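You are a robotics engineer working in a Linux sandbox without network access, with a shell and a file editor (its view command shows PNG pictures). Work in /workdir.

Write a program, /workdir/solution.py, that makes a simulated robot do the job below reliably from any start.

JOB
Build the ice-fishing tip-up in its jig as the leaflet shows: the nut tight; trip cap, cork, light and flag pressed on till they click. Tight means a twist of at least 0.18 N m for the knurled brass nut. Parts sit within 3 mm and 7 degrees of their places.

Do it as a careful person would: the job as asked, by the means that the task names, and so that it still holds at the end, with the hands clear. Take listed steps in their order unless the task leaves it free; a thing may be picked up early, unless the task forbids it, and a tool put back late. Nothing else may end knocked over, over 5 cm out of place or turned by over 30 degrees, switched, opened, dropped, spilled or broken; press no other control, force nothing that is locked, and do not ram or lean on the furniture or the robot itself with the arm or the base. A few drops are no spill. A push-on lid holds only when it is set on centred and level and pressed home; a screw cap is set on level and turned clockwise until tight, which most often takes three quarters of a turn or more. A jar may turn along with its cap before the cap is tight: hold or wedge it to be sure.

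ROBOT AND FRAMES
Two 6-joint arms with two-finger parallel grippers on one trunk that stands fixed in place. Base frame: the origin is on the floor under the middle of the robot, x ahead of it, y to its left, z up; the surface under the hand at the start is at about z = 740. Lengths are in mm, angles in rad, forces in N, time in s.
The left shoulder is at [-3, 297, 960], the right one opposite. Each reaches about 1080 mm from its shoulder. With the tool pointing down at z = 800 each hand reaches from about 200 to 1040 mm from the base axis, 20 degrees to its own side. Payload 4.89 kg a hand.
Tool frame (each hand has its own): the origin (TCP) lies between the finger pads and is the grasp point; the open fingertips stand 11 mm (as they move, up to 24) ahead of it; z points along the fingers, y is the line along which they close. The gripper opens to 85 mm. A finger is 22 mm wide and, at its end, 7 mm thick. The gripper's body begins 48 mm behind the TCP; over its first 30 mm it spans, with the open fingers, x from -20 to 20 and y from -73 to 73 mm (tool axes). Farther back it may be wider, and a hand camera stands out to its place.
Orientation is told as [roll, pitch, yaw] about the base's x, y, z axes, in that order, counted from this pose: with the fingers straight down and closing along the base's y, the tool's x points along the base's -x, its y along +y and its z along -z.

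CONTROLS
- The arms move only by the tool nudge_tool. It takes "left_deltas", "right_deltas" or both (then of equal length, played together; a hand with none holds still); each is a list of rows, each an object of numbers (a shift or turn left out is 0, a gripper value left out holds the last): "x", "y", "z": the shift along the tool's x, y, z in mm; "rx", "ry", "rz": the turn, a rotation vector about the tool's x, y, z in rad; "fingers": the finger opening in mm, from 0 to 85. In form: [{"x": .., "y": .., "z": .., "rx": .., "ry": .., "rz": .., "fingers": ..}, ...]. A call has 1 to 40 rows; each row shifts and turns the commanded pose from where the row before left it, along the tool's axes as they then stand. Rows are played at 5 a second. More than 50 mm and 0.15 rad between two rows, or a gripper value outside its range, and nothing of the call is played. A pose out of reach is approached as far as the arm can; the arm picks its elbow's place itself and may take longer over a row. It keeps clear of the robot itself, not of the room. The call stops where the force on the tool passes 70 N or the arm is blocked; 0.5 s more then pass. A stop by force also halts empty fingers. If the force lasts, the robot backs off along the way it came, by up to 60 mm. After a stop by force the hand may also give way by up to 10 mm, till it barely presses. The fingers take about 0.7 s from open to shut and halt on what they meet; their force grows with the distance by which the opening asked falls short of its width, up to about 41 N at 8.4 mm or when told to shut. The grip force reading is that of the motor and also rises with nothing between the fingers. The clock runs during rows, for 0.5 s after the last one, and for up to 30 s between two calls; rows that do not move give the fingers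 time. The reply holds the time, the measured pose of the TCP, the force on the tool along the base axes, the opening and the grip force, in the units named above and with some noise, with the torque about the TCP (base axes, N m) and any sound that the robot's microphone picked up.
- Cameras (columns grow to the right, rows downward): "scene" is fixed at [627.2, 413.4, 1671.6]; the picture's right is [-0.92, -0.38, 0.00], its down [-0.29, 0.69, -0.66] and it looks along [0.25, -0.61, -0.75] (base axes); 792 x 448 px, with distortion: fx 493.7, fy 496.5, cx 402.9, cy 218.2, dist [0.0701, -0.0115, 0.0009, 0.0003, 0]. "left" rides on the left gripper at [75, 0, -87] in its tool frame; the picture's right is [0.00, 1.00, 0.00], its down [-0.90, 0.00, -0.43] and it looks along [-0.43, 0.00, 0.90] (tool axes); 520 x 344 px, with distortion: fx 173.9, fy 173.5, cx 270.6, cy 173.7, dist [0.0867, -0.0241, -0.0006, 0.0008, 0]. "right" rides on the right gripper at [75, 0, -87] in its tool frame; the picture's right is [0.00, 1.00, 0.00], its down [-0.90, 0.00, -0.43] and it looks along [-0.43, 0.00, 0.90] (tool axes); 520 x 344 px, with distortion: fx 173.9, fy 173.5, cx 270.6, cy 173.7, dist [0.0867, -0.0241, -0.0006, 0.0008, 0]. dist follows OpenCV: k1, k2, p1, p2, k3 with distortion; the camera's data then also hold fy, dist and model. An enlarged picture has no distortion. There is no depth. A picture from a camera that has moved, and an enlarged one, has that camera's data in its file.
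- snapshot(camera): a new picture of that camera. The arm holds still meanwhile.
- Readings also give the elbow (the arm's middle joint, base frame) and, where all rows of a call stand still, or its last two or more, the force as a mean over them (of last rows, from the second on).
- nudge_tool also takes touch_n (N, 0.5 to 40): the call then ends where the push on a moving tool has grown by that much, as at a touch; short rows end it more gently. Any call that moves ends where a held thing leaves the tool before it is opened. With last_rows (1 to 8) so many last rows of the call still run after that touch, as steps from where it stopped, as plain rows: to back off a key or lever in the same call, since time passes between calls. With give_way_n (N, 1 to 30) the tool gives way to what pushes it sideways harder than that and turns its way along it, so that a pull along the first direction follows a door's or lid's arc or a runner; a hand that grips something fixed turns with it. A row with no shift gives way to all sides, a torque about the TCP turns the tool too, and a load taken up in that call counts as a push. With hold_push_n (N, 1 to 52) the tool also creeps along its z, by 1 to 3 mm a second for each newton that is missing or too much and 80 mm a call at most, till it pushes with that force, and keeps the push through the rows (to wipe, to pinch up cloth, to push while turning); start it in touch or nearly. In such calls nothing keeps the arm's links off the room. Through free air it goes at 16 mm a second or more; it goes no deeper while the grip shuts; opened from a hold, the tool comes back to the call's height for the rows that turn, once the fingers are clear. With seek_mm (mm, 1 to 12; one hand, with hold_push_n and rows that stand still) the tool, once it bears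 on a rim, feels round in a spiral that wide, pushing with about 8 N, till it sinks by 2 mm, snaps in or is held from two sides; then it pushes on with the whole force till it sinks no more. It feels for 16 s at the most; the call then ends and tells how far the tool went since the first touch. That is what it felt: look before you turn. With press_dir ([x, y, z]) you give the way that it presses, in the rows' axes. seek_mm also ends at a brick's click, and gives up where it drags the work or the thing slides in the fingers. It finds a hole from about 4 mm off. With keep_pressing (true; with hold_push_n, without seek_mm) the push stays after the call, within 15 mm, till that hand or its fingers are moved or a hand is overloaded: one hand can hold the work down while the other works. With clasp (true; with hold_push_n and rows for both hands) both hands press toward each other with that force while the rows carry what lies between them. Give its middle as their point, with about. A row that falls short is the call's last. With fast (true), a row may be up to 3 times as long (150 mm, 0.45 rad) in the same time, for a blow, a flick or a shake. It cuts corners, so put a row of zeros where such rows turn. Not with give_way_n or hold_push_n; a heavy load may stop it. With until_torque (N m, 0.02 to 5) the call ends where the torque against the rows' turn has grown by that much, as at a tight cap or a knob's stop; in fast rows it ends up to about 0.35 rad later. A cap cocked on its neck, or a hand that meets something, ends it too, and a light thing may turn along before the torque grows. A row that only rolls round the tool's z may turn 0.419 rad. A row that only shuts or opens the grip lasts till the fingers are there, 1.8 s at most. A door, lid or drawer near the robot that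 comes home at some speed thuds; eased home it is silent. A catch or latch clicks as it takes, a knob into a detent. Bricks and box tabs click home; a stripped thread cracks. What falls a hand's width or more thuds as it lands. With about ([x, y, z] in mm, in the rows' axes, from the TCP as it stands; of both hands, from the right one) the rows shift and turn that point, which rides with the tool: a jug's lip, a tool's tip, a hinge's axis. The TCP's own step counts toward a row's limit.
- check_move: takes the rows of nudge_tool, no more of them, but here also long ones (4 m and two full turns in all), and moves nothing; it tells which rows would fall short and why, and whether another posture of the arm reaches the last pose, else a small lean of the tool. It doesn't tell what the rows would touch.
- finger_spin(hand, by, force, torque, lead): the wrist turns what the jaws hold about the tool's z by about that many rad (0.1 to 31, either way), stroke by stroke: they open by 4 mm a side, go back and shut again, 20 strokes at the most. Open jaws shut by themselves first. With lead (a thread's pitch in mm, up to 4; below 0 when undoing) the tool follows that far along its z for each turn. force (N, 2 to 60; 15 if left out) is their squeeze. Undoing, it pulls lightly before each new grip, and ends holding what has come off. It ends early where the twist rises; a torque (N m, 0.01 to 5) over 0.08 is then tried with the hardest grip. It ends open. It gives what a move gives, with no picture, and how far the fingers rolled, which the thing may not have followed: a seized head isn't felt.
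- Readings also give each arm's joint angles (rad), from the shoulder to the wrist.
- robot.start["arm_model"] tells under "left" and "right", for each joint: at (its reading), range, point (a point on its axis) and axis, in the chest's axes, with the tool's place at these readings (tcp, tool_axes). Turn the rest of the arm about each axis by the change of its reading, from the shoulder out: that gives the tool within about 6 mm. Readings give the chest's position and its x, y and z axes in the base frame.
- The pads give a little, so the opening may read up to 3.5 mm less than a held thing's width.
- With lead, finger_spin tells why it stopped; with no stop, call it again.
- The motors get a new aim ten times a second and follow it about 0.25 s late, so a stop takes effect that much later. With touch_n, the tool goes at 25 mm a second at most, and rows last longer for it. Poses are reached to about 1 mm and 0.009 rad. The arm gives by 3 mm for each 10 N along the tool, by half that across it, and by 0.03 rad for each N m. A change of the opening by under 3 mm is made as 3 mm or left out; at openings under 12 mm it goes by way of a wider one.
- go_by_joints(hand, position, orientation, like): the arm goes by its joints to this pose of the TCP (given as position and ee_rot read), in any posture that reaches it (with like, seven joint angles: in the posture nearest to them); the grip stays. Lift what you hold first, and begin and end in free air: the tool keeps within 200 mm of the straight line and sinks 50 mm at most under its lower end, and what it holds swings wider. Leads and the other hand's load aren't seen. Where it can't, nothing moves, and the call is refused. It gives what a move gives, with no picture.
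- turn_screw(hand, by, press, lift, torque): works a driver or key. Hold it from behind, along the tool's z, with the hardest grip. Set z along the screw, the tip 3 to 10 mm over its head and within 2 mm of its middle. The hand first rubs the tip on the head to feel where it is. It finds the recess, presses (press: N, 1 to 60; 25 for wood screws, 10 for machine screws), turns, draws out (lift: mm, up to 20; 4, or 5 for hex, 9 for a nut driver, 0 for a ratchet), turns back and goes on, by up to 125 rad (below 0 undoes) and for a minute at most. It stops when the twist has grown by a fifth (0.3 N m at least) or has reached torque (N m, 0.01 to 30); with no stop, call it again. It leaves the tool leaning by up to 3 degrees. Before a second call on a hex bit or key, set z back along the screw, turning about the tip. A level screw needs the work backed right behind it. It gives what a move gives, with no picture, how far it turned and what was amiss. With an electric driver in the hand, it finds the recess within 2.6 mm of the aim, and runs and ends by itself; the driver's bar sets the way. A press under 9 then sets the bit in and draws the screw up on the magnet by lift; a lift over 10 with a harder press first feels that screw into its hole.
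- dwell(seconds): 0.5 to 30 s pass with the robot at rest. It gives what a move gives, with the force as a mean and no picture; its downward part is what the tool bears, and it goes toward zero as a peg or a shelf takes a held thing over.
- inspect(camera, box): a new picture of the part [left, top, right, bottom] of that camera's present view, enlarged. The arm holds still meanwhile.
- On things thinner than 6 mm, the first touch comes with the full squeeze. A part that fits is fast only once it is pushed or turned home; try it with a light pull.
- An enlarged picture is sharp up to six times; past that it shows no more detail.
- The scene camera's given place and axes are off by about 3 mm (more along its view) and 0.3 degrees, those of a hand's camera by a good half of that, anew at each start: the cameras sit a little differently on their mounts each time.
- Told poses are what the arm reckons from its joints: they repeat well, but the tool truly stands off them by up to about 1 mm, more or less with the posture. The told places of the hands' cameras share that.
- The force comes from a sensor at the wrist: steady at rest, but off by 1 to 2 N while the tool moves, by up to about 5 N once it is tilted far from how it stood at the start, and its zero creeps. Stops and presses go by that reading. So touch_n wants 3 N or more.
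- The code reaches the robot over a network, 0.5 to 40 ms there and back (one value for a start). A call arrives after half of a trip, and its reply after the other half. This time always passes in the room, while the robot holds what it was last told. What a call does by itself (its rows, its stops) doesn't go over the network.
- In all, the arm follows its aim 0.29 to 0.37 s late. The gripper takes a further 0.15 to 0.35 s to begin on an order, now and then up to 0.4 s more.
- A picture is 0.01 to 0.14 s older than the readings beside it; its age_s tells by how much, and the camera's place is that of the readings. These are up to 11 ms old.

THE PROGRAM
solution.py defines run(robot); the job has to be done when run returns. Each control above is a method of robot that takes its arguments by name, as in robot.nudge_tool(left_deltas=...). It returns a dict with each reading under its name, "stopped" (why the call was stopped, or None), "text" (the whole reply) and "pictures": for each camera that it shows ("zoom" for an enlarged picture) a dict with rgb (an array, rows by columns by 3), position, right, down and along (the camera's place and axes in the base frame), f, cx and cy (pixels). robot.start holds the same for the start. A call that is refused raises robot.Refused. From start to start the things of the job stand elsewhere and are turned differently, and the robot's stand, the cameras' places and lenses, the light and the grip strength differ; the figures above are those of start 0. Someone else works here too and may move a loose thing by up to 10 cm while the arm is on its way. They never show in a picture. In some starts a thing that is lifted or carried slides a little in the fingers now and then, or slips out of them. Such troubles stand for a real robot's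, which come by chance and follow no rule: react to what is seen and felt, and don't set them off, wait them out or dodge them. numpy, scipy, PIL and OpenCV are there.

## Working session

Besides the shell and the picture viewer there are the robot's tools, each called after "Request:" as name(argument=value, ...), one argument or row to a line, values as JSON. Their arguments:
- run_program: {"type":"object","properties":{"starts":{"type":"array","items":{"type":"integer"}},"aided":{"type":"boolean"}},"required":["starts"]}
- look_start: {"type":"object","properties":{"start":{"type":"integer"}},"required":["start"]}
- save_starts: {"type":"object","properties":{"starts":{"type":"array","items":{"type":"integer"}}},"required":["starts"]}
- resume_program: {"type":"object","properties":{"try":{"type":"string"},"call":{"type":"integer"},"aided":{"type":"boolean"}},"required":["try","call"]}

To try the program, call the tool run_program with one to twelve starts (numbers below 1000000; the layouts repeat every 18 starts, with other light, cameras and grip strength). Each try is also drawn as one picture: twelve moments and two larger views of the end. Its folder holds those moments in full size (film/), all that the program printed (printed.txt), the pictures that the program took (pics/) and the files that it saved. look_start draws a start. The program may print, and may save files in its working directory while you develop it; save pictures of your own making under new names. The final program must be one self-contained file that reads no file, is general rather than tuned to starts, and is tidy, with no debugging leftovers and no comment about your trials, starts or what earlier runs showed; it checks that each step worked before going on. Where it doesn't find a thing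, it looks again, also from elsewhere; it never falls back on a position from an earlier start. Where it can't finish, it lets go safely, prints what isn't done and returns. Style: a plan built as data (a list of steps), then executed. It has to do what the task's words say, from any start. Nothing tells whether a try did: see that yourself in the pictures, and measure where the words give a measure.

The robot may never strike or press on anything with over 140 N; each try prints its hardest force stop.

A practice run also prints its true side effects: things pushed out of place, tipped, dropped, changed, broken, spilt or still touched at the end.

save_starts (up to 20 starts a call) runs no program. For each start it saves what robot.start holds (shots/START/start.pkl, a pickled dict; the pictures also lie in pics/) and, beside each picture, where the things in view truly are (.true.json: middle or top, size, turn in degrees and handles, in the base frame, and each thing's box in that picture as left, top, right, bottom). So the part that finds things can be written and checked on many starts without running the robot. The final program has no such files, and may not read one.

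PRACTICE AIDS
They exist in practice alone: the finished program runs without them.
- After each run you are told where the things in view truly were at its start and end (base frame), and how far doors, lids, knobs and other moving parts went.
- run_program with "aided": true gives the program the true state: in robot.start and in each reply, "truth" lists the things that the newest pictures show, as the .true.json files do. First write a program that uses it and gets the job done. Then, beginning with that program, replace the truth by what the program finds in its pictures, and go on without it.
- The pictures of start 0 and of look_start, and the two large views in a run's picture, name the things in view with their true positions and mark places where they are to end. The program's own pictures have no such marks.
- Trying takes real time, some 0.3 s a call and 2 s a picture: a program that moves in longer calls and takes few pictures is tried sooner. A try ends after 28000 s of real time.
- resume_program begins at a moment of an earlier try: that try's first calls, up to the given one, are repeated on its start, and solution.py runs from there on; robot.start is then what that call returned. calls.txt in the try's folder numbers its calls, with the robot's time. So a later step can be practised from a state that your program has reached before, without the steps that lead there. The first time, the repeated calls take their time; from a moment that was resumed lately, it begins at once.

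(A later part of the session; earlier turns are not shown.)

```bash
cd /workdir && cat src/40_arm.py src/50_bench.py
```

```text
# ---------------------------------------------------------------------------
# The working arm: its shape, its kinematics and its moves.
# ---------------------------------------------------------------------------

HAND, OTHER_HAND = "right", "left"
PAD_WIDTH = 22.0
LINK_RADIUS = 46.0
CAMERA_MOUNT = shift(75, 0, -87) @ turn(Y, -25.5) @ turn(Z, 90)


def fingertip(opening):
    """How far the fingertips stand ahead of the TCP."""
    return float(np.interp(opening, (0, 20, 28, 40, 60, 72, 85), (23.8, 23.7, 23.3, 22.0, 18.6, 15.3, 11.0)))


def link(start, end, width, thickness):
    """A bar between two points."""
    start, end = np.array(start, float), np.array(end, float)
    ends = (-thickness / 2, np.linalg.norm(end - start) + thickness / 2)
    return Block(width, thickness, ends, pose=shift(*start) @ swing(Z, end - start))


@lru_cache(maxsize=None)
def fingers_shape(opening):
    half, tip = opening / 2, fingertip(opening)
    solids = [Block(36, 52, (-70, -48)), Block(40, 86, (-106, -66))]
    for side in (-1, 1):
        knuckle = (0, side * (58 + opening / 16), -70 - opening / 4)
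        solids += [Block(PAD_WIDTH, (side * half, side * (half + 7.5)), (tip - 38, tip)),
                   Block(20, (side * (half + 7), side * (half + 13.5)), (tip - 50, tip - 7)),
                   link((0, side * 13, -82), (0, side * (half + 8), tip - 47), 36, 13),
                   link(knuckle, (0, side * (half + 25), tip - 51), 28, 14)]
    return Shape(solids, 8)


GRIPPER_BODY = Shape([
    Round((-285, -104), 78), Block((-56, -30), 34, (-126, -84)),
    Block(28, 30, 28, pose=shift(82, 0, -102) @ turn(Y, -25.5)), link((36, 0, -123), (72, 0, -106), 14, 14)], 10)


class Kinematics:
    """A six-joint arm with three parallel middle joints, elbow up."""

    def __init__(self, model, chest):
        used = [0, 1, 3, 4, 5, 6]
        points, axes = np.array(model["point"])[used] + chest, np.array(model["axis"])[used]
        flat = points - np.outer((points - points[0]) @ axes[1], axes[1])
        self.base, self.limits = points[0], np.array(model["range"])[used]
        self.upper, self.fore = (np.linalg.norm(flat[i + 1] - flat[i]) for i in (1, 2))
        self.aside = (points[4] - points[0]) @ axes[1]
        self.wrist = abs((points[5] - points[4]) @ axes[4])
        self.tool = abs((np.array(model["tcp"]) + chest - points[4]) @ axes[5])
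        self.reach = self.upper + self.fore + math.hypot(self.wrist, self.tool)

    def frames(self, q):
        """Elbow, the wrist's three corners and the tool's pose."""
        out = np.array([math.cos(q[0]), math.sin(q[0]), 0])
        side = cross(Z, out)
        upper, fore, axis = (math.sin(a) * out + math.cos(a) * Z
                             for a in (q[1], q[1] + q[2], q[1] + q[2] - q[3] + math.pi / 2))
        elbow = self.base + self.upper * upper
        first = elbow + self.fore * fore
        second = first + self.aside * side
        third = second + self.wrist * axis
        z = math.sin(q[4]) * cross(side, axis) + math.cos(q[4]) * side
        x = -math.cos(q[5]) * axis - math.sin(q[5]) * cross(z, axis)
        pose = np.eye(4)
        pose[:3] = np.column_stack([x, cross(z, x), z, third + self.tool * z])
        return elbow, first, second, third, pose

    def pose(self, q):
        return self.frames(q)[-1]

    def joints(self, pose, spare=0.0):
        """Joint angles for a pose, or None unless it is reached with some mm to spare."""
        x, z = pose[:3, 0], pose[:3, 2]
        centre = pose[:3, 3] - self.tool * z - self.base
        radius = math.hypot(*centre[:2])
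        if radius < 2 * self.aside:
            return None
        pan = math.atan2(centre[1], centre[0]) - math.asin(self.aside / radius)
        out, side = np.array([math.cos(pan), math.sin(pan), 0]), np.array([-math.sin(pan), math.cos(pan), 0])
        if abs(z @ side) > 0.94:
            return None
        axis = unit(cross(z, side))
        first = centre - self.wrist * axis
        far, high = first @ out, first[2]
        span = math.hypot(far, high)
        if not 200 < span < self.upper + self.fore - 4 - spare:
            return None
        elbow = math.acos((span ** 2 - self.upper ** 2 - self.fore ** 2) / (2 * self.upper * self.fore))
        shoulder = math.atan2(far, high) - math.asin(self.fore * math.sin(elbow) / span)
        pitch = shoulder + elbow + math.pi / 2 - math.atan2(axis @ out, axis[2])
        q = np.array([pan, shoulder, elbow, pitch, math.acos(z @ side), math.atan2(axis @ pose[:3, 1], -axis @ x)])
        margin = 0.03 + spare * 0.01
        return q if ((q > self.limits[:, 0] + margin) & (q < self.limits[:, 1] - margin)).all() else None

    def links(self, q):
        """Points along the middle of the forearm (the first 14) and of the wrist housings."""
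        elbow, first, second, third, _ = self.frames(q)
        side, axis = unit(second - first), unit(third - second)
        return np.vstack([np.linspace(elbow, first, 14), np.linspace(first - 20 * side, second, 6),
                          np.linspace(second - 20 * axis, third, 5)])


def straight(start, end, step=40.0, turn_step=0.13):
    """Poses along the straight way to end, without start."""
    twist = turn_of(inverse(start) @ end)
    way = end[:3, 3] - start[:3, 3]
    n = max(1, math.ceil(max(np.linalg.norm(way) / step, np.linalg.norm(twist) / turn_step)))
    return [shift(*(way * k / n)) @ start @ turn(np.degrees(twist) * k / n) for k in range(1, n + 1)]


class Arm:
    """Sends poses to a hand as rows, and keeps its latest readings."""

    def __init__(self, robot, hand):
        self.robot, self.hand = robot, hand
        self.reading = robot.start
        self.aim = self.pose
        self.lens = robot.start["pictures"][hand]
        self.mount = CAMERA_MOUNT
        self.heard = ""

    def read(self, name):
        return np.array(self.reading[f"{self.hand}_{name}"], float)

    @property
    def pose(self):
        pose = shift(*self.read("position"))
        pose[:3, :3] = Rotation.from_euler("xyz", self.read("ee_rot")).as_matrix()
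        return pose @ FINGERS_DOWN

    @property
    def opening(self):
        return float(self.read("width"))

    def call(self, control, **arguments):
        """Run a control; afterwards the commanded pose is taken to lie near the measured one."""
        self.reading = getattr(self.robot, control)(**arguments)
        self.heard += self.reading["text"]
        pose = self.pose
        lead = np.clip(self.aim[:3, 3] - pose[:3, 3], -0.6, 0.6)
        lean = np.clip(turn_of(self.aim @ inverse(pose)), -0.0045, 0.0045)
        self.aim = shift(*lead) @ about(pose[:3, 3], turn(np.degrees(lean))) @ pose
        return self.reading["stopped"]

    def play(self, poses, fingers=None, **options):
        """Go through the poses; tells why the motion was stopped, or None."""
        for first in range(0, len(poses), 40):
            rows = []
            for pose in poses[first:first + 40]:
                delta = inverse(self.aim) @ pose
                rows.append(dict(zip(("x", "y", "z", "rx", "ry", "rz"), map(float, [*delta[:3, 3], *turn_of(delta)]))))
                self.aim = pose
            if fingers is not None:
                rows[0]["fingers"] = float(fingers)
            if stopped := self.call("nudge_tool", **{f"{self.hand}_deltas": rows}, **options):
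                return stopped
        return None

    def line(self, goal, step=40.0, **options):
        return self.play(straight(self.aim, goal, step), **options)

    def settle(self, goal, within=0.35, point=np.zeros(3)):
        """Go to a pose in free air, and work off what a point of the tool's frame is still off by."""
        for attempt in range(5):
            error = carry(goal, point) - carry(self.pose, point)
            twist = turn_of(goal @ inverse(self.pose))
            if np.linalg.norm(error * (1, 1, 0.6)) < within * (1 + attempt / 4) and np.linalg.norm(twist) < 0.009:
                break
            if np.linalg.norm(twist) < 0.009:
                self.line(shift(*error) @ self.aim)
            else:
                self.line(goal)

    def fingers(self, opening):
        self.play([self.aim], fingers=opening)

    def zoom(self, box):
        """A picture of a part of the camera's frame, as a view that remembers the tool's pose."""
        picture = self.robot.inspect(camera=self.hand, box=[int(round(v)) for v in box])["pictures"]["zoom"]
        tool = shift(*self.read("position"))
        axes = Rotation.from_matrix(np.column_stack([picture[k] for k in ("right", "down", "along")])).as_matrix()
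        tool[:3, :3] = axes @ CAMERA_MOUNT[:3, :3].T
        return View(picture, tool, self.mount, fingers_shape(round(self.opening)))

    def look(self, points, border=8.0):
        """The largest picture that holds the points with a border (mm) round them."""
        local = carry(inverse(self.pose @ self.mount), points)
        local = local[local[:, 2] > 20] if (local[:, 2] > 20).any() else np.array([Z * 100])
        flat = np.clip(local[:, :2] / local[:, 2:], -1.6, 1.6)
        square = np.minimum((flat ** 2).sum(axis=1, keepdims=True), 2.0)
        uv = flat * (1 + self.lens["dist"][0] * square + self.lens["dist"][1] * square ** 2) * self.lens["f"]
        uv += self.lens["cx"], self.lens["cy"]
        size = np.array(self.lens["rgb"].shape[1::-1])
        margin = border * self.lens["f"] / np.median(local[:, 2])
        low, high = np.clip(uv.min(axis=0) - margin, 0, size), np.clip(uv.max(axis=0) + margin, 0, size)
        half = size / 2 * np.clip(((high - low) / size).max(), 1 / 5.5, 1)
        middle = np.clip((low + high) / 2, half, size - half)
        return self.zoom([*(middle - half), *(middle + half)])
# ---------------------------------------------------------------------------
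# The bench: what stands where, how much room the arm has, and ways through the air.
# ---------------------------------------------------------------------------

class Trouble(Exception):
    """Something that keeps a step from being done."""


@dataclass(frozen=True)
class Bench:
    """What is known to stand about. Until all is found, floor keeps the arm high."""
    kinematics: Kinematics
    poses: dict = field(default_factory=dict)
    stands: tuple = ()
    mat: np.ndarray = None
    floor: float = TABLE

    def but(self, changes):
        """The bench as it would be with things moved, or taken away (None)."""
        poses = {thing: pose for thing, pose in {**self.poses, **changes}.items() if pose is not None}
        return replace(self, poses=poses)

    @cached_property
    def covers(self):
        return [(thing.shape, pose) for thing, pose in self.poses.items()] + [(STAND.shape, p) for p in self.stands]

    @cached_property
    def obstacles(self):
        return self.covers + [(STAND_RIBS, pose) for pose in self.stands]

    @cached_property
    def boxes(self):
        """For all obstacles: the maps from the base frame to their bounding boxes, and the boxes' half sizes."""
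        maps = np.array([inverse(pose @ shift(*shape.middle)) for shape, pose in self.obstacles]).reshape(-1, 4, 4)
        return maps, np.array([shape.half for shape, _ in self.obstacles]).reshape(-1, 3)

    def headroom(self, shape, pose):
        """Height of a shape over the table; beside the mat other things may lie."""
        corners = carry(pose, shape.hull)
        low = corners[:, 2].min() - self.floor
        if self.mat is not None and low < 60:
            low = (corners[:, 2] - 30 * (depth_in(self.mat, corners) < -30)).min() - self.floor
        return low

    def room_for(self, shape, pose, far):
        maps, halves = self.boxes
        relative = maps @ pose @ shift(*shape.middle)
        apart = (np.abs(relative[:, :3, 3]) - np.abs(relative[:, :3, :3]) @ shape.half - halves).max(axis=1)
        for i in np.argsort(apart):
            if far < max(apart[i], 0):
                break
            far = gap((shape, pose), self.obstacles[i], far)
        return far

    def room_round(self, points, far):
        maps, halves = self.boxes
        local = maps[:, :3, :3] @ points.T + maps[:, :3, 3:]
        for i in np.flatnonzero((np.abs(local) < halves[:, :, None] + far).all(axis=1).any(axis=1)):
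            shape = self.obstacles[i][0]
            far = shape.nearest(local[i].T + shape.middle, far)
        return far

    def room(self, tool, opening, far=12.0):
        """The least gap round the arm at a pose; its bulkier parts count as nearer than they are."""
        fingers = fingers_shape(round(opening))
        if self.headroom(fingers, tool) < 0.8 or (far := self.room_for(fingers, tool, far)) <= 0:
            return -1.0
        far = min(self.headroom(GRIPPER_BODY, tool), self.room_for(GRIPPER_BODY, tool, far + 5)) - 5
        if far <= 0 or (joints := self.kinematics.joints(tool)) is None:
            return -1.0
        links = self.kinematics.links(joints)
        return min(self.room_round(links, far + LINK_RADIUS + 12) - 12, links[:, 2].min() - self.floor - 15,
                   GRIPPER_BODY.nearest(carry(inverse(tool), links[:14]), far + LINK_RADIUS + 10) - 10) - LINK_RADIUS

    def room_with(self, tool, opening, load, far=12.0):
        """The same with a load, which is a (shape, pose in the hand) pair or None."""
        far = self.room(tool, opening, far)
        if load is None or far <= 0:
            return far
        shape, pose = load[0], tool @ load[1]
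        return self.room_for(shape, pose, min(far, self.headroom(shape, pose)))

    def arc(self, start, end):
        """Poses between two sets of joint angles, each a row apart."""
        count = 1
        while True:
            poses = [self.kinematics.pose(q) for q in np.linspace(start, end, count + 1)]
            if all(len(straight(a, b, 30, 0.14)) == 1 for a, b in zip(poses, poses[1:])):
                return poses[1:]
            count += 1 + count // 4

    def detours(self, start, goal):
        """Chains of poses to go by: direct, then ever higher and nearer to the arm's base, then at random."""
        def raised(pose, up, inward):
            return shift(*(up * Z + inward * unit((self.kinematics.base - pose[:3, 3]) * (1, 1, 0)))) @ pose

        yield []
        for up, inward in ((40, 0), (80, 20), (130, 50), (180, 90), (240, 140), (60, 80), (120, 160)):
            height = min(start[2, 3], goal[2, 3]) + up
            yield [raised(pose, max(0, height - pose[2, 3]), inward * (pose[2, 3] < height)) for pose in (start, goal)]
            yield [raised(start, up, inward), raised(goal, up, inward)]
        random = np.random.default_rng(0)
        for _ in range(60):
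            ends = [raised(pose, random.uniform(0, 200), random.uniform(0, 150)) @ shift(z=-random.uniform(0, 80))
                    for pose in (start, goal)]
            azimuth = heading(ends[0][:3, 3] + ends[1][:3, 3] - 2 * self.kinematics.base)
            yield [ends[0], self.station(azimuth, random.uniform(550, 700), 1100), ends[1]]

    def route(self, start, roll, goal, opening, load=None):
        """Poses that lead to the goal with room to spare, or None. Roll is the wrist's last angle at the start."""
        rooms = [self.room_with(pose, opening, load, 25) for pose in (start, goal)]

        def needed(pose):
            return min(22, *(room - 1 + 0.1 * np.linalg.norm(pose[:3, 3] - end[:3, 3])
                             for room, end in zip(rooms, (start, goal))))

        for vias in self.detours(start, goal):
            joints = [self.kinematics.joints(pose, spare) for pose, spare in
                      [(start, -3)] + [(via, 5) for via in vias] + [(goal, 0)]]
            if any(q is None for q in joints):
                continue
            joints[0][5] += 2 * math.pi * round((roll - joints[0][5]) / (2 * math.pi))
            poses = [pose for a, b in zip(joints, joints[1:]) for pose in self.arc(a, b)]
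            if all(self.room_with(pose, opening, load, 25) >= needed(pose) for pose in poses[:-1]):
                return poses[:-1] + [goal]
        return None

    def station(self, azimuth, radius, height, tilt=0.0):
        """A tool pose in polar terms about the arm's base, tilted outward."""
        return (shift(*self.kinematics.base[:2], height) @ turn(Z, azimuth) @ shift(radius)
                @ turn(Y, -tilt) @ FINGERS_DOWN)

    def area(self, beyond, radius):
        """Outline of the mat and a little beyond, within a radius of the arm's base."""
        points = grid_in(self.mat + beyond * unit(self.mat - self.mat.mean(axis=0)), 10, TABLE)
        return outline_of(points[np.linalg.norm((points - self.kinematics.base)[:, :2], axis=1) < radius])


def facing(point, azimuth, tilt, roll, distance, aside=10.0):
    """A tool pose that points at a spot from a distance, tilted toward an azimuth."""
    return shift(*point) @ turn(Z, azimuth) @ turn(Y, -tilt) @ turn(Z, roll) @ FINGERS_DOWN @ shift(-aside, 0, -distance)
```

```bash
cd /workdir && cat src/60_grasp.py src/70_scout.py
```

```text
# ---------------------------------------------------------------------------
# Grasps: one hold has to suit both the place where a part lies and the place where it goes.
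# ---------------------------------------------------------------------------

HOVER = 60.0
ENTRY_GAP = 12.0
BITES = (16.0, 10.0, 7.5, 5.5, 4.0)
SLIDES = (0.0, 4.0, 7.0, 12.0, 20.0, 30.0, 42.0)
LETTING_GO = 10.0
STEEPEST = 72.0
SLACK, EASY, HARD = 0.4, 7.0, 16.0


@dataclass(frozen=True)
class Transfer:
    """A way to move a part. It is let go slide mm above its goal; come and leave point away from the two ends."""
    cost: float
    grip: Grip
    held: np.ndarray
    opening: float = None
    come: np.ndarray = None
    goal: np.ndarray = None
    slide: float = None
    leave: np.ndarray = None

    def tool_at(self, pose, back=0.0):
        """The tool's pose for taking the part from a pose, or that far before it."""
        tool = self.grip.squared(pose) @ inverse(self.held)
        return shift(*self.come * back) @ tool if back else tool


def strain(kinematics, tool):
    """Cost of a tool pose for its slant and for the arm's stretch; infinite out of reach."""
    joints = kinematics.joints(tool, spare=6)
    slant = angle_between(tool[:3, 2], -Z)
    if joints is None or slant > STEEPEST:
        return math.inf
    return (slant / 50) ** 3 + 2 * max(0, 0.7 - joints[2]) + 0.1 * abs(joints[5]) + 4 * max(0, abs(joints[5]) - 2.8)


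def cramp(room):
    """Cost of having little room."""
    return math.inf if room < 0.8 else 0.08 * max(0, 7 - room) ** 2


def holds(part, pose, grips, upright_tool):
    """The grips, tool poses and own costs with which a part can be taken."""
    for grip in grips:
        frame = grip.squared(pose) @ grip.frame
        askew = abs(90 - angle_between(frame[:3, 1], Z))
        if askew > 32:
            continue
        lever = max(0, np.linalg.norm((frame[:3, 3] - carry(pose, part.shape.middle))[:2]) - 30)
        awkward = askew / 12 + lever / 60 + 1.5 * (grip.skew is not None) + 0.6 * (grip.width < 7 or grip.width > 30)
        plumb = math.degrees(math.atan2(-frame[2, 0], -frame[2, 2]))
        level = frame[2, 3] - TABLE - 1.6 - (grip.width / 2 + 16) * math.sin(math.radians(askew))
        bites = {min(bite, level / math.cos(math.radians(askew))) for bite in BITES}
        for tilt, bite in itertools.product([0] if upright_tool else np.arange(-60, 61, 7.5), bites):
            sine, cosine = math.sin(math.radians(tilt)), math.cos(math.radians(tilt))
            aside = 7 * sine
            inset = (bite - (PAD_WIDTH / 2 - abs(aside)) * abs(sine)) / cosine
            if inset > 2.5:
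                tool = frame @ turn(Y, plumb + tilt) @ shift(aside, 0, inset - fingertip(grip.width))
                for roll in (0, 180):
                    yield grip, tool @ turn(Z, roll), awkward + 8 / min(bite, 12) + 3 / min(inset, 6) - 1.15


class Planner:
    """Best-first search for a transfer; the costly checks of room are made last."""

    def __init__(self, bench, part, goal, step=None):
        self.bench, self.part = bench.but({part: None}), part
        self.goals, self.step, self.known = part.likes(goal, 30 if step else 15), step, {}
        self.entry = step.entry if step else 20.0

    def way_out(self, tool, opening, pose, loaded):
        """Cost and direction of the best straight way between a tool pose at the part and free air."""
        fingers = fingers_shape(round(opening))
        ways = [(math.inf, None)]
        for extra, direction in ((0, Z), (0.3, -tool[:3, 2])):
            room = 8.0
            for distance in (HOVER, 10, 22, 38):
                there = shift(*direction * distance)
                room = min(room, self.bench.room(there @ tool, opening, room))
                if room > 0:
                    room = min(room, 2 * gap((fingers, there @ tool), (self.part.shape, pose), room))
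                if room > 0 and loaded and distance > 30:
                    room = self.bench.room_for(self.part.shape, there @ pose, room)
                if room <= 0:
                    break
            ways.append((extra + cramp(room), direction))
            if ways[-1][0] < 0.3:
                break
        return min(ways, key=lambda way: way[0])

    def taking(self, transfer, pose):
        """The transfer with its way in, and the cost of that added."""
        tool, width = transfer.tool_at(pose), transfer.grip.width
        best = replace(transfer, cost=math.inf)
        for extra, spare in ((0, 16), (0.8, 9 if transfer.grip.skew is None else 24)):
            cost = cramp(min(self.bench.room(tool, opening, 7) for opening in (width + spare, width)))
            if transfer.cost + extra + cost < best.cost:
                way, come = self.way_out(tool, width + spare, pose, loaded=True)
                if (cost := transfer.cost + extra + max(cost, way)) < best.cost:
                    best = replace(transfer, cost=cost, opening=width + spare, come=come)
        return best

    def putting(self, transfer):
        """The transfer with its best goal, and the cost of that added. Holds that differ by a symmetry share it."""
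        held = transfer.held
        key = transfer.grip.width, (np.round(held[:3, 0 if self.part.period else 2:] * 20) + 0.0).tobytes()
            self.known[key] = self.best_release(transfer)
        cost, tool, slide, leave = self.known[key]
        return replace(transfer, cost=transfer.cost + cost, goal=tool @ held, slide=slide, leave=leave)

    def best_release(self, transfer):
        best = math.inf, UPRIGHT, None, None
        held, width = (self.part.shape, transfer.held), transfer.grip.width
        if gap((fingers_shape(round(width + 5)), UPRIGHT), held, 1) < 1 or gap((GRIPPER_BODY, UPRIGHT), held, 6) < 6:
            return best
        kinematics, tools = self.bench.kinematics, [goal @ inverse(transfer.held) for goal in self.goals]
        strains = [strain(kinematics, shift(z=self.entry + ENTRY_GAP) @ tool) for tool in tools]
        for i in np.argsort(strains):
            if strains[i] >= best[0] - SLACK:
                break
            for cost, slide, leave in self.releases(tools[i], transfer, best[0] - strains[i]):
                if strains[i] + cost < best[0]:
                    best = strains[i] + cost, tools[i], slide, leave
        return best

    def releases(self, tool, transfer, limit):
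        """Cost, slide and way out for letting go at or above a tool pose."""
        width = transfer.grip.width
        slides = [s for s in SLIDES if s < self.entry - 15] if self.step and self.step.finish == "lay" else []
        for slide in slides or [0.0]:
            if 0.09 * slide >= limit:
                return
            room = self.bench.room(shift(z=slide) @ tool, width + LETTING_GO, 7)
            for height in np.linspace(slide, self.entry + ENTRY_GAP, 4):
                if 0.09 * slide + cramp(room) < limit:
                    room = self.bench.room(shift(z=height) @ tool, width, room)
            if 0.09 * slide + cramp(room) < limit:
                way, leave = self.way_out(shift(z=slide) @ tool, width + LETTING_GO, tool @ transfer.held, loaded=False)
                cost = 0.09 * slide + max(way, cramp(room))
                limit = min(limit, cost)
                yield cost, slide, leave

    def search(self, pose, limit=HARD):
        """About the cheapest transfer from a pose, or None."""
        upright_tool = bool(self.step) and self.step.finish == "screw"
        ups = np.array([goal[2, :3] for goal in self.goals])
        grips, heap = [grip for grip in self.part.grips if grip.builds or not self.step], []
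        for grip, tool, cost in holds(self.part, pose, grips, upright_tool):
            held = inverse(tool) @ grip.squared(pose)
            slant = math.degrees(math.acos(min(1, (-ups @ held[2, :3]).max())))
            if slant < (5 if upright_tool else STEEPEST):
                cost += strain(self.bench.kinematics, tool)
                heap.append((cost + (slant / 50) ** 3, len(heap), Transfer(cost, grip, held)))
        heapq.heapify(heap)
        while heap and heap[0][0] < limit:
            _, number, transfer = heapq.heappop(heap)
            if transfer.come is not None:
                return transfer
            if transfer.goal is None:
                transfer = self.putting(transfer)
                heapq.heappush(heap, (transfer.cost - SLACK / 2, number, transfer))
            else:
                transfer = self.taking(transfer, pose)
                heapq.heappush(heap, (transfer.cost - SLACK, number, transfer))
        return None


def free_spots(benches, part, rest):
    """Poses for putting a part down within easy reach, with much room on all of the benches; best first."""
    bench, cell = benches[0], 4.0
    corner = bench.mat.min(axis=0) - 100

    def cells(points):
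        return np.moveaxis(np.clip((points[..., :2] - corner) / cell, 0, 499).astype(int), -1, 0)

    free = np.zeros((500, 500), np.uint8)
    cv2.fillConvexPoly(free, cells(bench.mat)[::-1].T.astype(np.int32), 1)
    for shape, pose in (cover for b in benches for cover in b.but({part: None}).covers):
        for solid in shape.solids:
            cv2.fillConvexPoly(free, cells(outline_of(carry(pose @ solid.pose, solid.hull())))[::-1].T.astype(np.int32), 0)
    room = cv2.distanceTransform(free, cv2.DIST_L2, 5) * cell
    spots = grid_in(bench.mat, 15, TABLE)
    far = np.linalg.norm((spots - bench.kinematics.base)[:, :2], axis=1)
    remote = 0.2 * np.maximum(0, np.abs(far - 680) - 70) + 0.02 * np.linalg.norm(spots - bench.poses[part][:3, 3], axis=1)
    ranked = []
    for yaw in spaced(0, rest.period, 30):
        pose = turn(Z, yaw) @ part.laid(rest)
        least = room[tuple(cells(spots[:, None] + carry(pose, part.shape.cloud[::9])))].min(axis=1)
        merit = np.where(least > 14, np.minimum(least, 55) - remote, -np.inf)
        for _ in range(2 if rest.period else 6):
            if merit[best := merit.argmax()] > -np.inf:
                ranked.append((merit[best], shift(*spots[best]) @ pose))
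                merit[np.linalg.norm(spots - spots[best], axis=1) < 90] = -np.inf
    return [pose for _, pose in sorted(ranked, key=lambda entry: -entry[0])]


def foreseen(bench, step):
    """The bench with the steps before this one done."""
    for earlier in PLAN[:PLAN.index(step)]:
        bench = bench.but({earlier.part: earlier.goal(bench)})
    return bench


def building(bench, step):
    return Planner(bench, step.part, step.goal(bench), step)


def staging(bench, step, later):
    """A transfer that puts a part down where it is easy to build in on the later bench, or failing that, turns it."""
    part, pose = step.part, bench.poses[step.part]
    onward, options = building(later, step), []
    for rest in part.rests:
        for spot in free_spots([bench, later], part, rest):
            follow = onward.search(spot, EASY)
            turns = angle_between(spot[2, :3], pose[2, :3]) > 60
            if follow or turns:
                options.append((follow.cost if follow else HARD, spot))
        for cost, spot in sorted(options, key=lambda option: round(option[0]))[:8]:
            if (cost < HARD or rest is part.rests[-1]) and (transfer := Planner(bench, part, spot).search(pose)):
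                return transfer
        options = [option for option in options if option[0] == HARD]
    return None
# ---------------------------------------------------------------------------
# Scouting: move the camera about and keep the bench up to date.
# ---------------------------------------------------------------------------

OPEN = 85.0
CLEAR_BOX, WIDE_BOX = (130, 0, 410, 185), (90, 0, 450, 215)
SURVEY = [(a, 650, 1080, 0) for a in (-20, 3, 26, 49)] + [(a, 830, 1080, 8) for a in (48, 34, 20, 6, -8, -22)]
SURVEY_AFAR = [(a, 780, 1200, 38) for a in (-8, 18, 44)]
SURVEY_AGAIN = [(a, 790, 1050, 25) for a in (-26, -13, 0, 13, 27, 41, 55)] + [(a, 700, 1060, -8) for a in (56, 38, 15, -8, -30)]
SEARCH_ORDER = (HOLDER, ORANGE_STICK, PALE_STICK, SPOOL, FLAG, SHAFT, LIGHT, RED_WASHER, STEEL_WASHER, RACK, CAP, TUBE, NUT, CORK)
SURE, LIKELY, BORNE_OUT = 0.8, 0.62, 0.5
PARTS = [step.part for step in PLAN]


def quality(views, shape, pose):
    return 0.6 * colour_support(views, shape, pose) + edge_support(views, shape, pose)


def settled(views, thing, pose, within):
    """The pose of a thing that lies about, fitted to the pictures."""
    loose = (2.5, 0.5, 0.5) if thing.grips else (0.3, 0.1, 0.1)
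    pose = fit_edges(views, thing.shape, pose, np.array([within, within, *loose, 5]), within)
    return shift(z=max(0, TABLE - 0.5 - carry(pose, thing.shape.hull)[:, 2].min())) @ pose


def best_match(views, thing, rests, area, count=4):
    """Quality and pose of the best match in an area."""
    matches = [(0.0, None)]
    for rest in rests:
        for pose in colour_matches(views, thing, rest, area, count):
            for guess in [pose] + [pose @ turn(Z, 180)] * (thing is STAND):
                fitted = settled(views, thing, guess, 1.2 * thing.shape.step)
                matches.append((quality(views, thing.shape, fitted), fitted))
    return max(matches, key=lambda match: match[0])


class Scout:
    def __init__(self, robot):
        self.arm = Arm(robot, HAND)
        kinematics = Kinematics(robot.start["arm_model"][HAND], np.array(robot.start["chest position"]))
        self.bench = Bench(kinematics, floor=TABLE + 280)
        self.load = None

    def note(self, thing, pose):
        self.bench = self.bench.but({thing: pose})

    def go(self, goal):
        """Travel to a pose, if there is a way."""
        arm = self.arm
        poses = self.bench.route(arm.aim, arm.read("joint angles")[-1], goal, arm.opening, self.load)
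        if poses and arm.play(poses):
            raise Trouble("the arm was stopped on its way")
        return bool(poses)

    def travel(self, goal):
        if not self.go(goal):
            raise Trouble("there is no free way for the arm")

    def without(self, views, thing):
        """The views, with all other things marked as covers."""
        for view in views:
            view.covers = self.bench.but({thing: None}).covers
        return views

    def sweep(self, stations, box=CLEAR_BOX):
        return [self.arm.zoom(box) for station in stations if self.go(self.bench.station(*station))]

    def survey(self):
        """Find the furniture, tune the camera's mount on the jig, and find the parts."""
        views, afar = self.sweep(SURVEY), self.sweep(SURVEY_AFAR, WIDE_BOX)
        mat = mat_outline(views + afar, self.bench.kinematics.base, 1300)
        if mat is None:
            raise Trouble("the work mat isn't found")
        self.bench = replace(self.bench, mat=mat)
        while len(self.bench.stands) < 3:
            score, pose = best_match(self.without(views + afar, None), STAND, STAND.rests, self.bench.area(250, 1400), 8)
            if score < LIKELY:
                break
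            self.bench = replace(self.bench, stands=self.bench.stands + (pose,))
        if not self.spot(JIG, views) and not self.spot(JIG, views + self.sweep(SURVEY_AGAIN), LIKELY):
            raise Trouble("the jig isn't found")
        self.bench = replace(self.bench, floor=TABLE + 170)
        views += self.calibrate()
        for view in views + afar:
            view.camera = view.tool @ self.arm.mount
        self.bench = replace(self.bench, stands=tuple(settled(self.without(views + afar, None), STAND, pose, 6)
                                                      for pose in self.bench.stands))
        missing = [thing for thing in SEARCH_ORDER if not self.spot(thing, views)]
        if missing:
            views += self.sweep(SURVEY_AGAIN)
            for thing in missing:
                self.spot(thing, views, LIKELY)
        self.bench = replace(self.bench, floor=TABLE)

    def spot(self, thing, views, enough=SURE, area=None):
        """Search the pictures for a thing; the likelier rests are tried first."""
        area = self.bench.area(5, 1090) if area is None else area
        best = 0.0, None
        for rests in (thing.rests[:2 if thing is FLAG else 1], thing.rests[1:]):
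            if best[0] < SURE + 0.1:
                best = max(best, best_match(self.without(views, thing), thing, rests, area), key=lambda match: match[0])
        if best[0] >= enough:
            self.note(thing, best[1])
        return best[0] >= enough

    def calibrate(self):
        """Look at the jig with the wrist turned several ways, and fit both the jig and the mount."""
        jig, views = self.bench.poses[JIG], []
        outward = jig[:3, 3] - self.bench.kinematics.base
        if jig[:3, 0] @ outward < 0:
            jig = jig @ turn(Z, 180)
        for roll, tilt, distance in ((0, 25, 230), (100, 8, 200), (0, 0, 135), (-100, 8, 200), (-150, 8, 240)):
            if self.go(facing(carry(jig, Z * 60), heading(outward), tilt, roll, distance)):
                views += [self.arm.look(carry(jig, JIG.shape.hull), 10), self.arm.look(carry(jig, [Z * 20]), 40)]
        if len(views) < 6:
            raise Trouble("the jig is out of reach")
        jig, self.arm.mount = fit_mount(self.without(views, JIG), JIG.shape, jig, self.arm.mount)
        self.note(JIG, jig)
        return views[::2]

    def viewpoints(self, thing, points):
        """Tool poses from which some points are well seen, each from another side than those before."""
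        bench, middle = self.bench, (points.min(axis=0) + points.max(axis=0)) / 2
        covers = [(shape, inverse(pose)) for shape, pose in bench.but({thing: None}).covers]
        azimuth, near = heading(middle - bench.kinematics.base), 80 + 0.5 * np.linalg.norm(points - middle, axis=1).max()
        points, options = points[::1 + len(points) // 40], []
        for (side, tilt), roll, more in itertools.product(
                [(0, 0), (0, 20), (0, 42), (-65, 30), (65, 30), (-35, 45), (35, 45), (180, 20)], (0, -80, 80, 155), (0, 70, 150)):
            tool = facing(middle, azimuth + side, tilt, roll - side, near + more, 25)
            if (cost := strain(bench.kinematics, tool)) < math.inf:
                eye = carry(tool, self.arm.mount[:3, 3])
                hidden = np.logical_or.reduce([shape.hides(carry(back, points), carry(back, eye)) for shape, back in covers])
                options.append([0.6 * cost + more / 70 + 6 * hidden.mean(), unit(eye - middle), tool])
        while options:
            here = self.arm.aim
            options.sort(key=lambda option: -option[0] - 0.15 * np.linalg.norm(turn_of(inverse(here) @ option[2])))
            _, direction, tool = options.pop()
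            if bench.room(tool, OPEN, 15) >= 15:
                yield tool
                for option in options:
                    option[0] += 0.12 * max(0, 35 - angle_between(direction, option[1]))

    def close_looks(self, thing, points, count=2, border=14.0):
        if self.arm.opening < OPEN - 5:
            self.arm.fingers(OPEN)
        reached = (tool for tool in itertools.islice(self.viewpoints(thing, points), 8) if self.go(tool))
        return self.without([self.arm.look(points, border) for _ in itertools.islice(reached, count)], thing)

    def confirm(self, thing):
        """Close pictures of a thing, if it lies where it was last seen; its pose is fitted anew."""
        if (pose := self.bench.poses.get(thing)) is None:
            return None
        views = self.close_looks(thing, carry(pose, thing.shape.cloud))
        pose = settled(views, thing, pose, 5)
        if edge_support(views, thing.shape, pose) < BORNE_OUT:
            return None
        self.note(thing, pose)
        return views

    def locate(self, thing):
        """Close pictures of a loose thing. If it isn't where it was, search round there and then everywhere."""
        if views := self.confirm(thing):
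            return views
        last, views = self.bench.poses.get(thing), []
        self.note(thing, None)
        if last is not None:
            around = carry(last, thing.shape.middle) * (1, 1, 0) + Round.circle(130 + thing.shape.radius / 2, TABLE, 40)[0]
            views = self.close_looks(thing, around, 3, 0)
            if self.spot(thing, views) and (close := self.confirm(thing)):
                return close
        for stations, enough in ((SURVEY, SURE), (SURVEY_AGAIN, LIKELY)):
            self.note(thing, None)
            views += self.sweep(stations)
            if self.spot(thing, views, enough) and (close := self.confirm(thing)):
                return close
        self.note(thing, None)
        raise Trouble(f"the {thing.name} isn't found")
```

```bash
cd /workdir && cat src/80_build.py exp/debug.py exp/run1.py; cat tools/build.sh tools/lg.sh tools/lib.py tools/tplan.py tools/tp.sh
```

```text
# ---------------------------------------------------------------------------
# Building: take a part, bring it to its seat, finish it and check it.
# ---------------------------------------------------------------------------

TOUCH = 5.0
SLIPPING = np.array([3, 0.3, 3, 0.3, 3, 0.3])


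class Builder(Scout):
    def take(self, part, transfer, views):
        """Grasp and lift a part that the views show."""
        arm, pose = self.arm, self.bench.poses[part]
        arm.fingers(transfer.opening)
        self.travel(shift(*transfer.come * HOVER) @ pose @ inverse(transfer.held))
        last = self.without([arm.look(carry(pose, part.shape.hull))], part)
        pose = settled(views + last, part, pose, 2.5)
        if edge_support(last, part.shape, pose) < BORNE_OUT:
            raise Trouble(f"the {part.name} has moved")
        self.note(part, pose)
        tool = pose @ inverse(transfer.held)
        above = shift(*transfer.come * HOVER) @ tool
        if arm.play([above] + straight(above, tool, 6), touch_n=TOUCH + 2) and np.linalg.norm((arm.pose - tool)[:3, 3]) > 2.5:
            arm.line(above)
            raise Trouble(f"the fingers met something beside the {part.name}")
        arm.settle(tool)
        arm.fingers(0)
        if not -5 < arm.opening - transfer.grip.width < 1.5:
            arm.fingers(transfer.opening)
            arm.line(above)
            raise Trouble(f"the {part.name} wasn't grasped")
        self.load = part.shape, centred(inverse(arm.pose) @ pose, transfer.grip)
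        self.note(part, None)
        self.learn_hold(part)
        arm.play([shift(z=3) @ arm.aim] + straight(shift(z=3) @ arm.aim, above, 10))

    def hand_view(self, part):
        near = carry(self.load[1], part.shape.cloud)
        return self.without([self.arm.look(carry(self.arm.pose, near[np.linalg.norm(near, axis=1) < 130]))], part)

    def learn_hold(self, part):
        """Refine the part's pose in the fingers, and note how a free fit reads that pose."""
        views = self.hand_view(part)
        tool = views[0].tool
        pose = fit_edges(views, part.shape, tool @ self.load[1], np.array([0.4, 0.5, 0.4, 0.4, 0.7, 0.5]), 2.5, tool[:3, :3])
        self.load = part.shape, inverse(tool) @ pose
        self.misread = inverse(pose) @ fit_edges(views, part.shape, pose, SLIPPING, 4, tool[:3, :3])

    def check_hold(self, part):
        """Follow the part if it has slid in the fingers."""
        views = self.hand_view(part)
        tool = views[0].tool
        pose = fit_edges(views, part.shape, tool @ self.load[1] @ self.misread, SLIPPING, 4, tool[:3, :3])
        self.load = part.shape, inverse(tool) @ pose @ inverse(self.misread)

    def align(self, goal):
        """Bring the held part to a pose in free air."""
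        self.arm.settle(goal @ inverse(self.load[1]), point=self.load[1][:3, 3])

    def height(self, goal):
        """How far the held part is above a pose."""
        return (self.arm.pose @ self.load[1])[2, 3] - goal[2, 3]

    def lower(self, goal, to, force=TOUCH, step=2.0):
        """Go down till the part is at that height over a pose, or touches."""
        arm = self.arm
        return arm.line(shift(z=to - self.height(goal)) @ arm.aim, step, touch_n=force)

    def let_go(self, part, transfer, pose):
        arm = self.arm
        arm.fingers(transfer.grip.width + LETTING_GO)
        self.load = None
        self.note(part, pose)
        arm.line(shift(*transfer.leave * HOVER) @ arm.aim, 12, touch_n=2 * TOUCH)

    def set_down(self, part, transfer):
        goal = transfer.goal
        self.travel(shift(z=20 + ENTRY_GAP) @ goal @ inverse(self.load[1]))
        self.lower(goal, 8, step=6)
        self.lower(goal, -3, 3.5, 1.0)
        self.let_go(part, transfer, goal)

    def insert(self, step, transfer):
        goal = transfer.goal
        self.travel(shift(z=step.entry + ENTRY_GAP) @ goal @ inverse(self.load[1]))
        self.check_hold(step.part)
        self.align(shift(z=step.entry + 4) @ goal)
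        self.lower(goal, max(step.entry - 8, transfer.slide), step=1.0)
        if self.height(goal) > step.entry - 4:
            self.feel()
        getattr(self, step.finish)(step, transfer)

    def feel(self):
        arm = self.arm
        arm.play([arm.aim] * 2, hold_push_n=8, seek_mm=4, press_dir=[float(v) for v in -arm.aim[2, :3]])

    def lay(self, step, transfer):
        self.lower(transfer.goal, transfer.slide or -2, TOUCH + 3, 3)
        self.let_go(step.part, transfer, transfer.goal)

    def screw(self, step, transfer):
        self.lower(transfer.goal, 0, 4, 1.0)
        for _ in range(3):
            self.arm.call("finger_spin", hand=HAND, by=20, force=20, torque=0.3, lead=1.25)
            self.check_hold(step.part)
            if "too hard" in self.arm.reading["text"] or "nothing" in self.arm.reading["text"] or "twist" in self.arm.reading["text"]:
                break
        self.let_go(step.part, transfer, transfer.goal)

    def press(self, step, transfer):
        self.lower(transfer.goal, -12, 32, 1.0)
        self.arm.line(shift(z=3) @ self.arm.aim)
        self.let_go(step.part, transfer, transfer.goal)

    def verify(self, step):
        part, goal = step.part, self.bench.poses[step.part]
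        shaft = self.bench.poses[SHAFT]
        points = carry(goal, part.shape.cloud)
        views = self.close_looks(part, np.vstack([points, carry(shaft, [Z * 160])]) if step.base is SHAFT else points)
        pose = fit_edges(views, part.shape, goal, np.array([1, 1, 3, 1, 1, 2]), 3)
        self.note(part, pose)
        if part is not SHAFT and step.base is SHAFT:
            self.note(SHAFT, fit_edges(self.without(views, SHAFT), SHAFT.shape, shaft, np.array([.3, .3, .1, .3, .3, .01]), 2))

    def do(self, step):
        part = step.part
        for _ in range(4):
            views = self.locate(part)
            if transfer := building(self.bench, step).search(self.bench.poses[part], EASY):
                self.take(part, transfer, views)
                self.insert(step, transfer)
                return self.verify(step)
            if not (transfer := staging(self.bench, step, self.bench)):
                raise Trouble(f"there is no way to take the {part.name}")
            self.take(part, transfer, views)
            self.set_down(part, transfer)


def centred(held, grip):
    """The pose in the hand after the fingers have pushed the part to their middle and squared it."""
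    frame = held @ grip.frame
    squared = about(frame[:3, 3], swing(frame[:3, 1], Y * np.sign(frame[1, 1])))
    return shift(y=-frame[1, 3]) @ squared @ held


def park(robot):
    """Take the idle arm out of the way."""
    arm = Arm(robot, OTHER_HAND)
    arm.line(shift(*arm.pose[:2, 3], 1150) @ FINGERS_DOWN)
    arm.line(shift(330, 520, 1150) @ FINGERS_DOWN)
import pickle, time, re, traceback, os
np.set_printoptions(precision=2,suppress=True,linewidth=200)
LOG=open('log.txt','w'); T0=time.time(); TRUTH={}; NCALL=[0]; NPIC=[0]
NAMES={t.name:t for t in [JIG,HOLDER,RACK]+PARTS}
def log(*a): print(*a,file=LOG,flush=True)
class Spy:
    def __init__(s,robot): s._r=robot; s.start=robot.start; s.Refused=robot.Refused
    def __getattr__(s,n):
        f=getattr(s._r,n)
        def g(**k):
            r=f(**k); NCALL[0]+=1
            for t in r.get('truth') or []: TRUTH[t['name']]=t
            if n!='inspect':
                rows=k.get('right_deltas') or []
                opt={a:(np.round(b,2).tolist() if isinstance(b,list) else b) for a,b in k.items() if not a.endswith('deltas') and a!='hand'}
                extra=[l for l in r['text'].split('\n') if l and not l.startswith(('left_','right_','clock','chest','right joints','left joints'))]
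                fi=rows[0].get('fingers') if rows else None
                log(f"  {NCALL[0]} {'' if n=='nudge_tool' else n} n{len(rows)}{'' if fi is None else ' f%.0f'%fi} {opt or ''} t={r['clock']:.0f} p={r['right_position']} F={r['right_force']} w={r['right_width']}", ' '.join(extra)[:400])
            return r
        return g
def draw(v,S,P,im,col=(255,255,0),r=3):
    p,_=S.edges(carry(inverse(P),v.eye)); p=carry(P,p); p=p[v.sees(p)]
    for u in v.project(p): cv2.circle(im,tuple(int(round(a*4)) for a in u),r,col,-1,cv2.LINE_AA,2)
SHAPES={id(t.shape):t for t in NAMES.values()}
_fit=fit_edges
def fit_edges(views,shape,pose,give,within=4.0,axes=np.eye(3)):
    out=_fit(views,shape,pose,give,within,axes)
    who=[f.name for f in traceback.extract_stack()[-3:-1]]; who=who[0] if who[1]=='settled' else who[1]
    t=SHAPES.get(id(shape))
    if t and who not in('best_match','survey') and views:
        d=(carry(out,shape.middle)-carry(pose,shape.middle))@axes; a=np.degrees(turn_of(out@inverse(pose)))@axes
        tr=TRUTH.get(t.name); NPIC[0]+=1
        c=carry(out,shape.hull); c=(c.min(0)+c.max(0))/2
        log(f"FIT {NPIC[0]} {who} {t.name} moved {d} {a} col {colour_support(views,shape,out):.2f} edge {edge_support(views,shape,out):.2f} at {out[:3,3]}", '' if not tr or 'centre' not in tr else f"truth-err {carry(out,shape.middle)-tr['centre']}")
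        ims=[]
        for v in views[-3:]:
            im=v.rgb.copy(); draw(v,shape,out,im); ims.append(cv2.resize(im,(640,424),interpolation=cv2.INTER_AREA))
        cv2.imwrite(f'fit{NPIC[0]:03d}.jpg',np.hstack(ims)[:,:,::-1])
        pickle.dump(dict(name=t.name,who=who,pose=pose,out=out,give=give,within=within,axes=axes,views=[dict(jpg=cv2.imencode('.jpg',v.rgb,[1,97])[1],f=v.focal,c=v.centre,tool=v.tool,camera=v.camera,w=[w for w in range(90) if fingers_shape(w) is v.fingers[0]][0],covers=[(SHAPES[id(s)].name if id(s) in SHAPES else 'stand',p) for s,p in v.covers]) for v in views]),open(f'fit{NPIC[0]:03d}.pkl','wb'))
    return out
def wrap(cls,name,show=lambda *a:''):
    f=getattr(cls,name)
    def g(self,*a,**k):
        log(f'> {name}',show(self,*a),f'[{time.time()-T0:.0f}s]'); return f(self,*a,**k)
    setattr(cls,name,g)
def tdesc(b,part,tr,*a):
    t=b.bench.poses[part]@inverse(tr.held); u=tr.goal@inverse(tr.held)
    return f"{part.name} cost {tr.cost:.1f} w{tr.grip.width:.0f} z {t[:3,2]} -> {u[:3,2]} x {u[:3,0]} slide {tr.slide} goal {tr.goal[:3,3]}"
wrap(Builder,'take',tdesc); wrap(Builder,'locate',lambda b,t:t.name)
for n in ('insert','set_down','verify','feel'): wrap(Builder,n)
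_lower=Builder.lower
def lower(self,goal,*a,**k):
    p=(self.arm.pose@self.load[1]); off=p[:3,3]-goal[:3,3]; r=_lower(self,goal,*a,**k); log('   lower',a,'from',off,'lean',np.degrees(turn_of(p@inverse(goal))),'height %.1f'%self.height(goal)); return r
Builder.lower=lower
_spot=Scout.spot
def spot(self,thing,views,*a,**k):
    r=_spot(self,thing,views,*a,**k); P=self.bench.poses.get(thing); tr=TRUTH.get(thing.name)
    log('spot',thing.name,r,'' if P is None else f"q {quality(views,thing.shape,P):.2f} at {P[:3,3]} {'' if not tr else carry(P,thing.shape.middle)-tr['centre']}",f'[{time.time()-T0:.0f}s]'); return r
Scout.spot=spot
def save(b,tag):
    pickle.dump(dict(call=NCALL[0],poses={t.name:p for t,p in b.bench.poses.items()},stands=b.bench.stands,mat=b.bench.mat,kin=b.bench.kinematics.__dict__,mount=b.arm.mount,aim=b.arm.aim,lens=b.arm.lens),open(f'state_{tag}.pkl','wb'))
    log('STATE',tag,'call',NCALL[0])
def restore(robot,path):
    S=pickle.load(open(path,'rb')); b=Builder.__new__(Builder); a=b.arm=Arm.__new__(Arm); NCALL[0]=S['call']
    a.robot,a.hand,a.aim,a.lens,a.mount,a.heard=robot,HAND,S['aim'],S['lens'],S['mount'],''
    a.reading=robot.dwell(seconds=.5)
    K=Kinematics.__new__(Kinematics); K.__dict__.update(S['kin'])
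    b.bench=Bench(K,{NAMES[n]:p for n,p in S['poses'].items()},S['stands'],S['mat']); b.load=None
    return b
def run(robot):
    robot=Spy(robot)
    for t in robot.start.get('truth',[]): TRUTH[t['name']]=t
    park(robot); b=Builder(robot); b.survey(); log('mount',(inverse(CAMERA_MOUNT)@b.arm.mount)[:3,3],b.bench.stands)
    for i,st in enumerate(PLAN):
        save(b,i)
        try: b.do(st)
        except Trouble as e: print('trouble',st.part.name,e); break
#!/bin/bash
cd /workdir; python3 - "$@" <<'P'
import sys,glob
parts=[open(f).read().strip('\n') for f in sorted(glob.glob('src/*.py'))+sys.argv[1:]]
open('solution.py','w').write('\n\n\n'.join(parts)+'\n')
P
python3 -m py_compile solution.py
#!/bin/bash
grep -vE "^  [0-9]+  n[0-9]+( f[1-9][0-9]*)?  t=[0-9]+ p=\[[^]]*\] F=\[[^]]*\] w=[0-9.]+ *$" /workdir/runs/$1/log.txt | sed -E "s/'touch_n'/T/; s/  +/ /g" | cut -c1-${2:-300}
import sys,pickle,glob,time,os
os.chdir('/workdir'); sys.path.insert(0,'tools')
for _f in sorted(glob.glob('src/*.py')): exec(compile(open(_f).read(),_f,'exec'))
np.set_printoptions(precision=2,suppress=True,linewidth=160)
from sheet import sheet
def load(k):
    return pickle.load(open(glob.glob(f'runs/00[89]_start{36+k}/data.pkl')[0],'rb'))
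def mkview(e,mount=None): return View(e['pic'],e['tool'],CAMERA_MOUNT if mount is None else mount,fingers_shape(round(e['w'])))
def draw(v,S,P,im=None,col=(255,255,0),r=3):
    im=v.rgb.copy() if im is None else im
    p,_=S.edges(carry(inverse(P),v.eye)); p=carry(P,p); p=p[v.local(p)[:,2]>10]
    for u in v.project(p):
        if v.inside(u): cv2.circle(im,tuple(int(round(a*4)) for a in u),r,col,-1,cv2.LINE_AA,2)
    return im
ALL={t.name:t for t in [JIG,HOLDER,RACK,SHAFT,SPOOL,RED_WASHER,TUBE,PALE_STICK,ORANGE_STICK,STEEL_WASHER,NUT,CAP,CORK,LIGHT,FLAG]}
ALL['tip-up leaflet']=ALL['carburetor leaflet']=STAND
REF=pickle.load(open('exp/ref.pkl','rb'))
def loadfit(run,n):
    F=pickle.load(open(f'runs/{run}/fit{n:03d}.pkl','rb')); vs=[]
    for e in F['views']:
        v=View(dict(rgb=cv2.imdecode(e['jpg'],1),f=e['f'],cx=e['c'][0]+.5,cy=e['c'][1]+.5),e['tool'],inverse(e['tool'])@e['camera'],fingers_shape(e['w']))
        v.covers=[((STAND if n=='stand' else ALL[n]).shape,p) for n,p in e['covers']]; vs.append(v)
    F['views']=vs; F['thing']=ALL[F['name']]; return F
exec(open('/workdir/tools/lib.py').read())
S0=pickle.load(open(sorted(glob.glob('shots/*/start.pkl'))[0],'rb'))
MATS=pickle.load(open('exp/mats.pkl','rb'))
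def bench_of(k):
    S=pickle.load(open(f'shots/{k}/start.pkl','rb'))
    K=Kinematics(S['arm_model']['right'],np.array(S['chest position']))
    R=REF[k]['poses']
    B=Bench(K,{ALL[n]:P for n,P in R.items() if ALL[n] is not STAND},tuple(P for n,P in R.items() if ALL[n] is STAND))
    J=B.poses[JIG]
    if J[:3,0]@(J[:3,3]-K.base)<0: B.poses[JIG]=J@turn(Z,180)
    for t,P in list(B.poses.items()):
        if t in (JIG,HOLDER,RACK,SHAFT,RED_WASHER,STEEL_WASHER): continue
        low=carry(P,t.shape.hull)[:,2].min()
        if low<742.5: B.poses[t]=shift(z=740-low)@P
    B=replace(B,mat=MATS[k])
    return B.but({})
def show(B,t,tr):
    if tr is None: return 'NONE'
    a=B.poses[t]@inverse(tr.held); b=tr.goal@inverse(tr.held)
    return '%.1f t%.0f/%.0f s%.0f w%.0f'%(tr.cost,angle_between(a[:3,2],-Z),angle_between(b[:3,2],-Z),tr.slide,tr.grip.width)
if __name__=='__main__':
  for k in map(int,sys.argv[1:]):
    B=bench_of(k); out=[]; t0=time.time()
    for st in PLAN[1:]:
        F=foreseen(B,st)
        if gap((st.part.shape,B.poses[st.part]),(JIG.shape,B.poses[JIG]),25)<25:
            tr=staging(B,st,F); out.append('EARLY %s %s'%(st.part.name.split()[-1][:4],show(B,st.part,tr)))
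            if tr: B=B.but({st.part:tr.goal})
    for st in PLAN:
        t1=time.time(); n=st.part.name.split()[-1][:4]
        tr=building(B,st).search(B.poses[st.part],EASY)
        if tr is None:
            tr=staging(B,st,B); out.append('%s %s (%.0fs)'%(n,show(B,st.part,tr),time.time()-t1))
            if tr: B=B.but({st.part:tr.goal})
        B=B.but({st.part:st.goal(B)})
    print(k,'%.0fs'%(time.time()-t0),' | '.join(out),flush=True)
export OMP_NUM_THREADS=1 OPENBLAS_NUM_THREADS=1; (python tools/tplan.py 0 1 2 3 4 5 6 7 8 > /tmp/a.txt & python tools/tplan.py 9 10 11 12 13 14 15 16 17 > /tmp/b.txt; wait); cat /tmp/a.txt /tmp/b.txt | sed -E 's/ s0//g'
```

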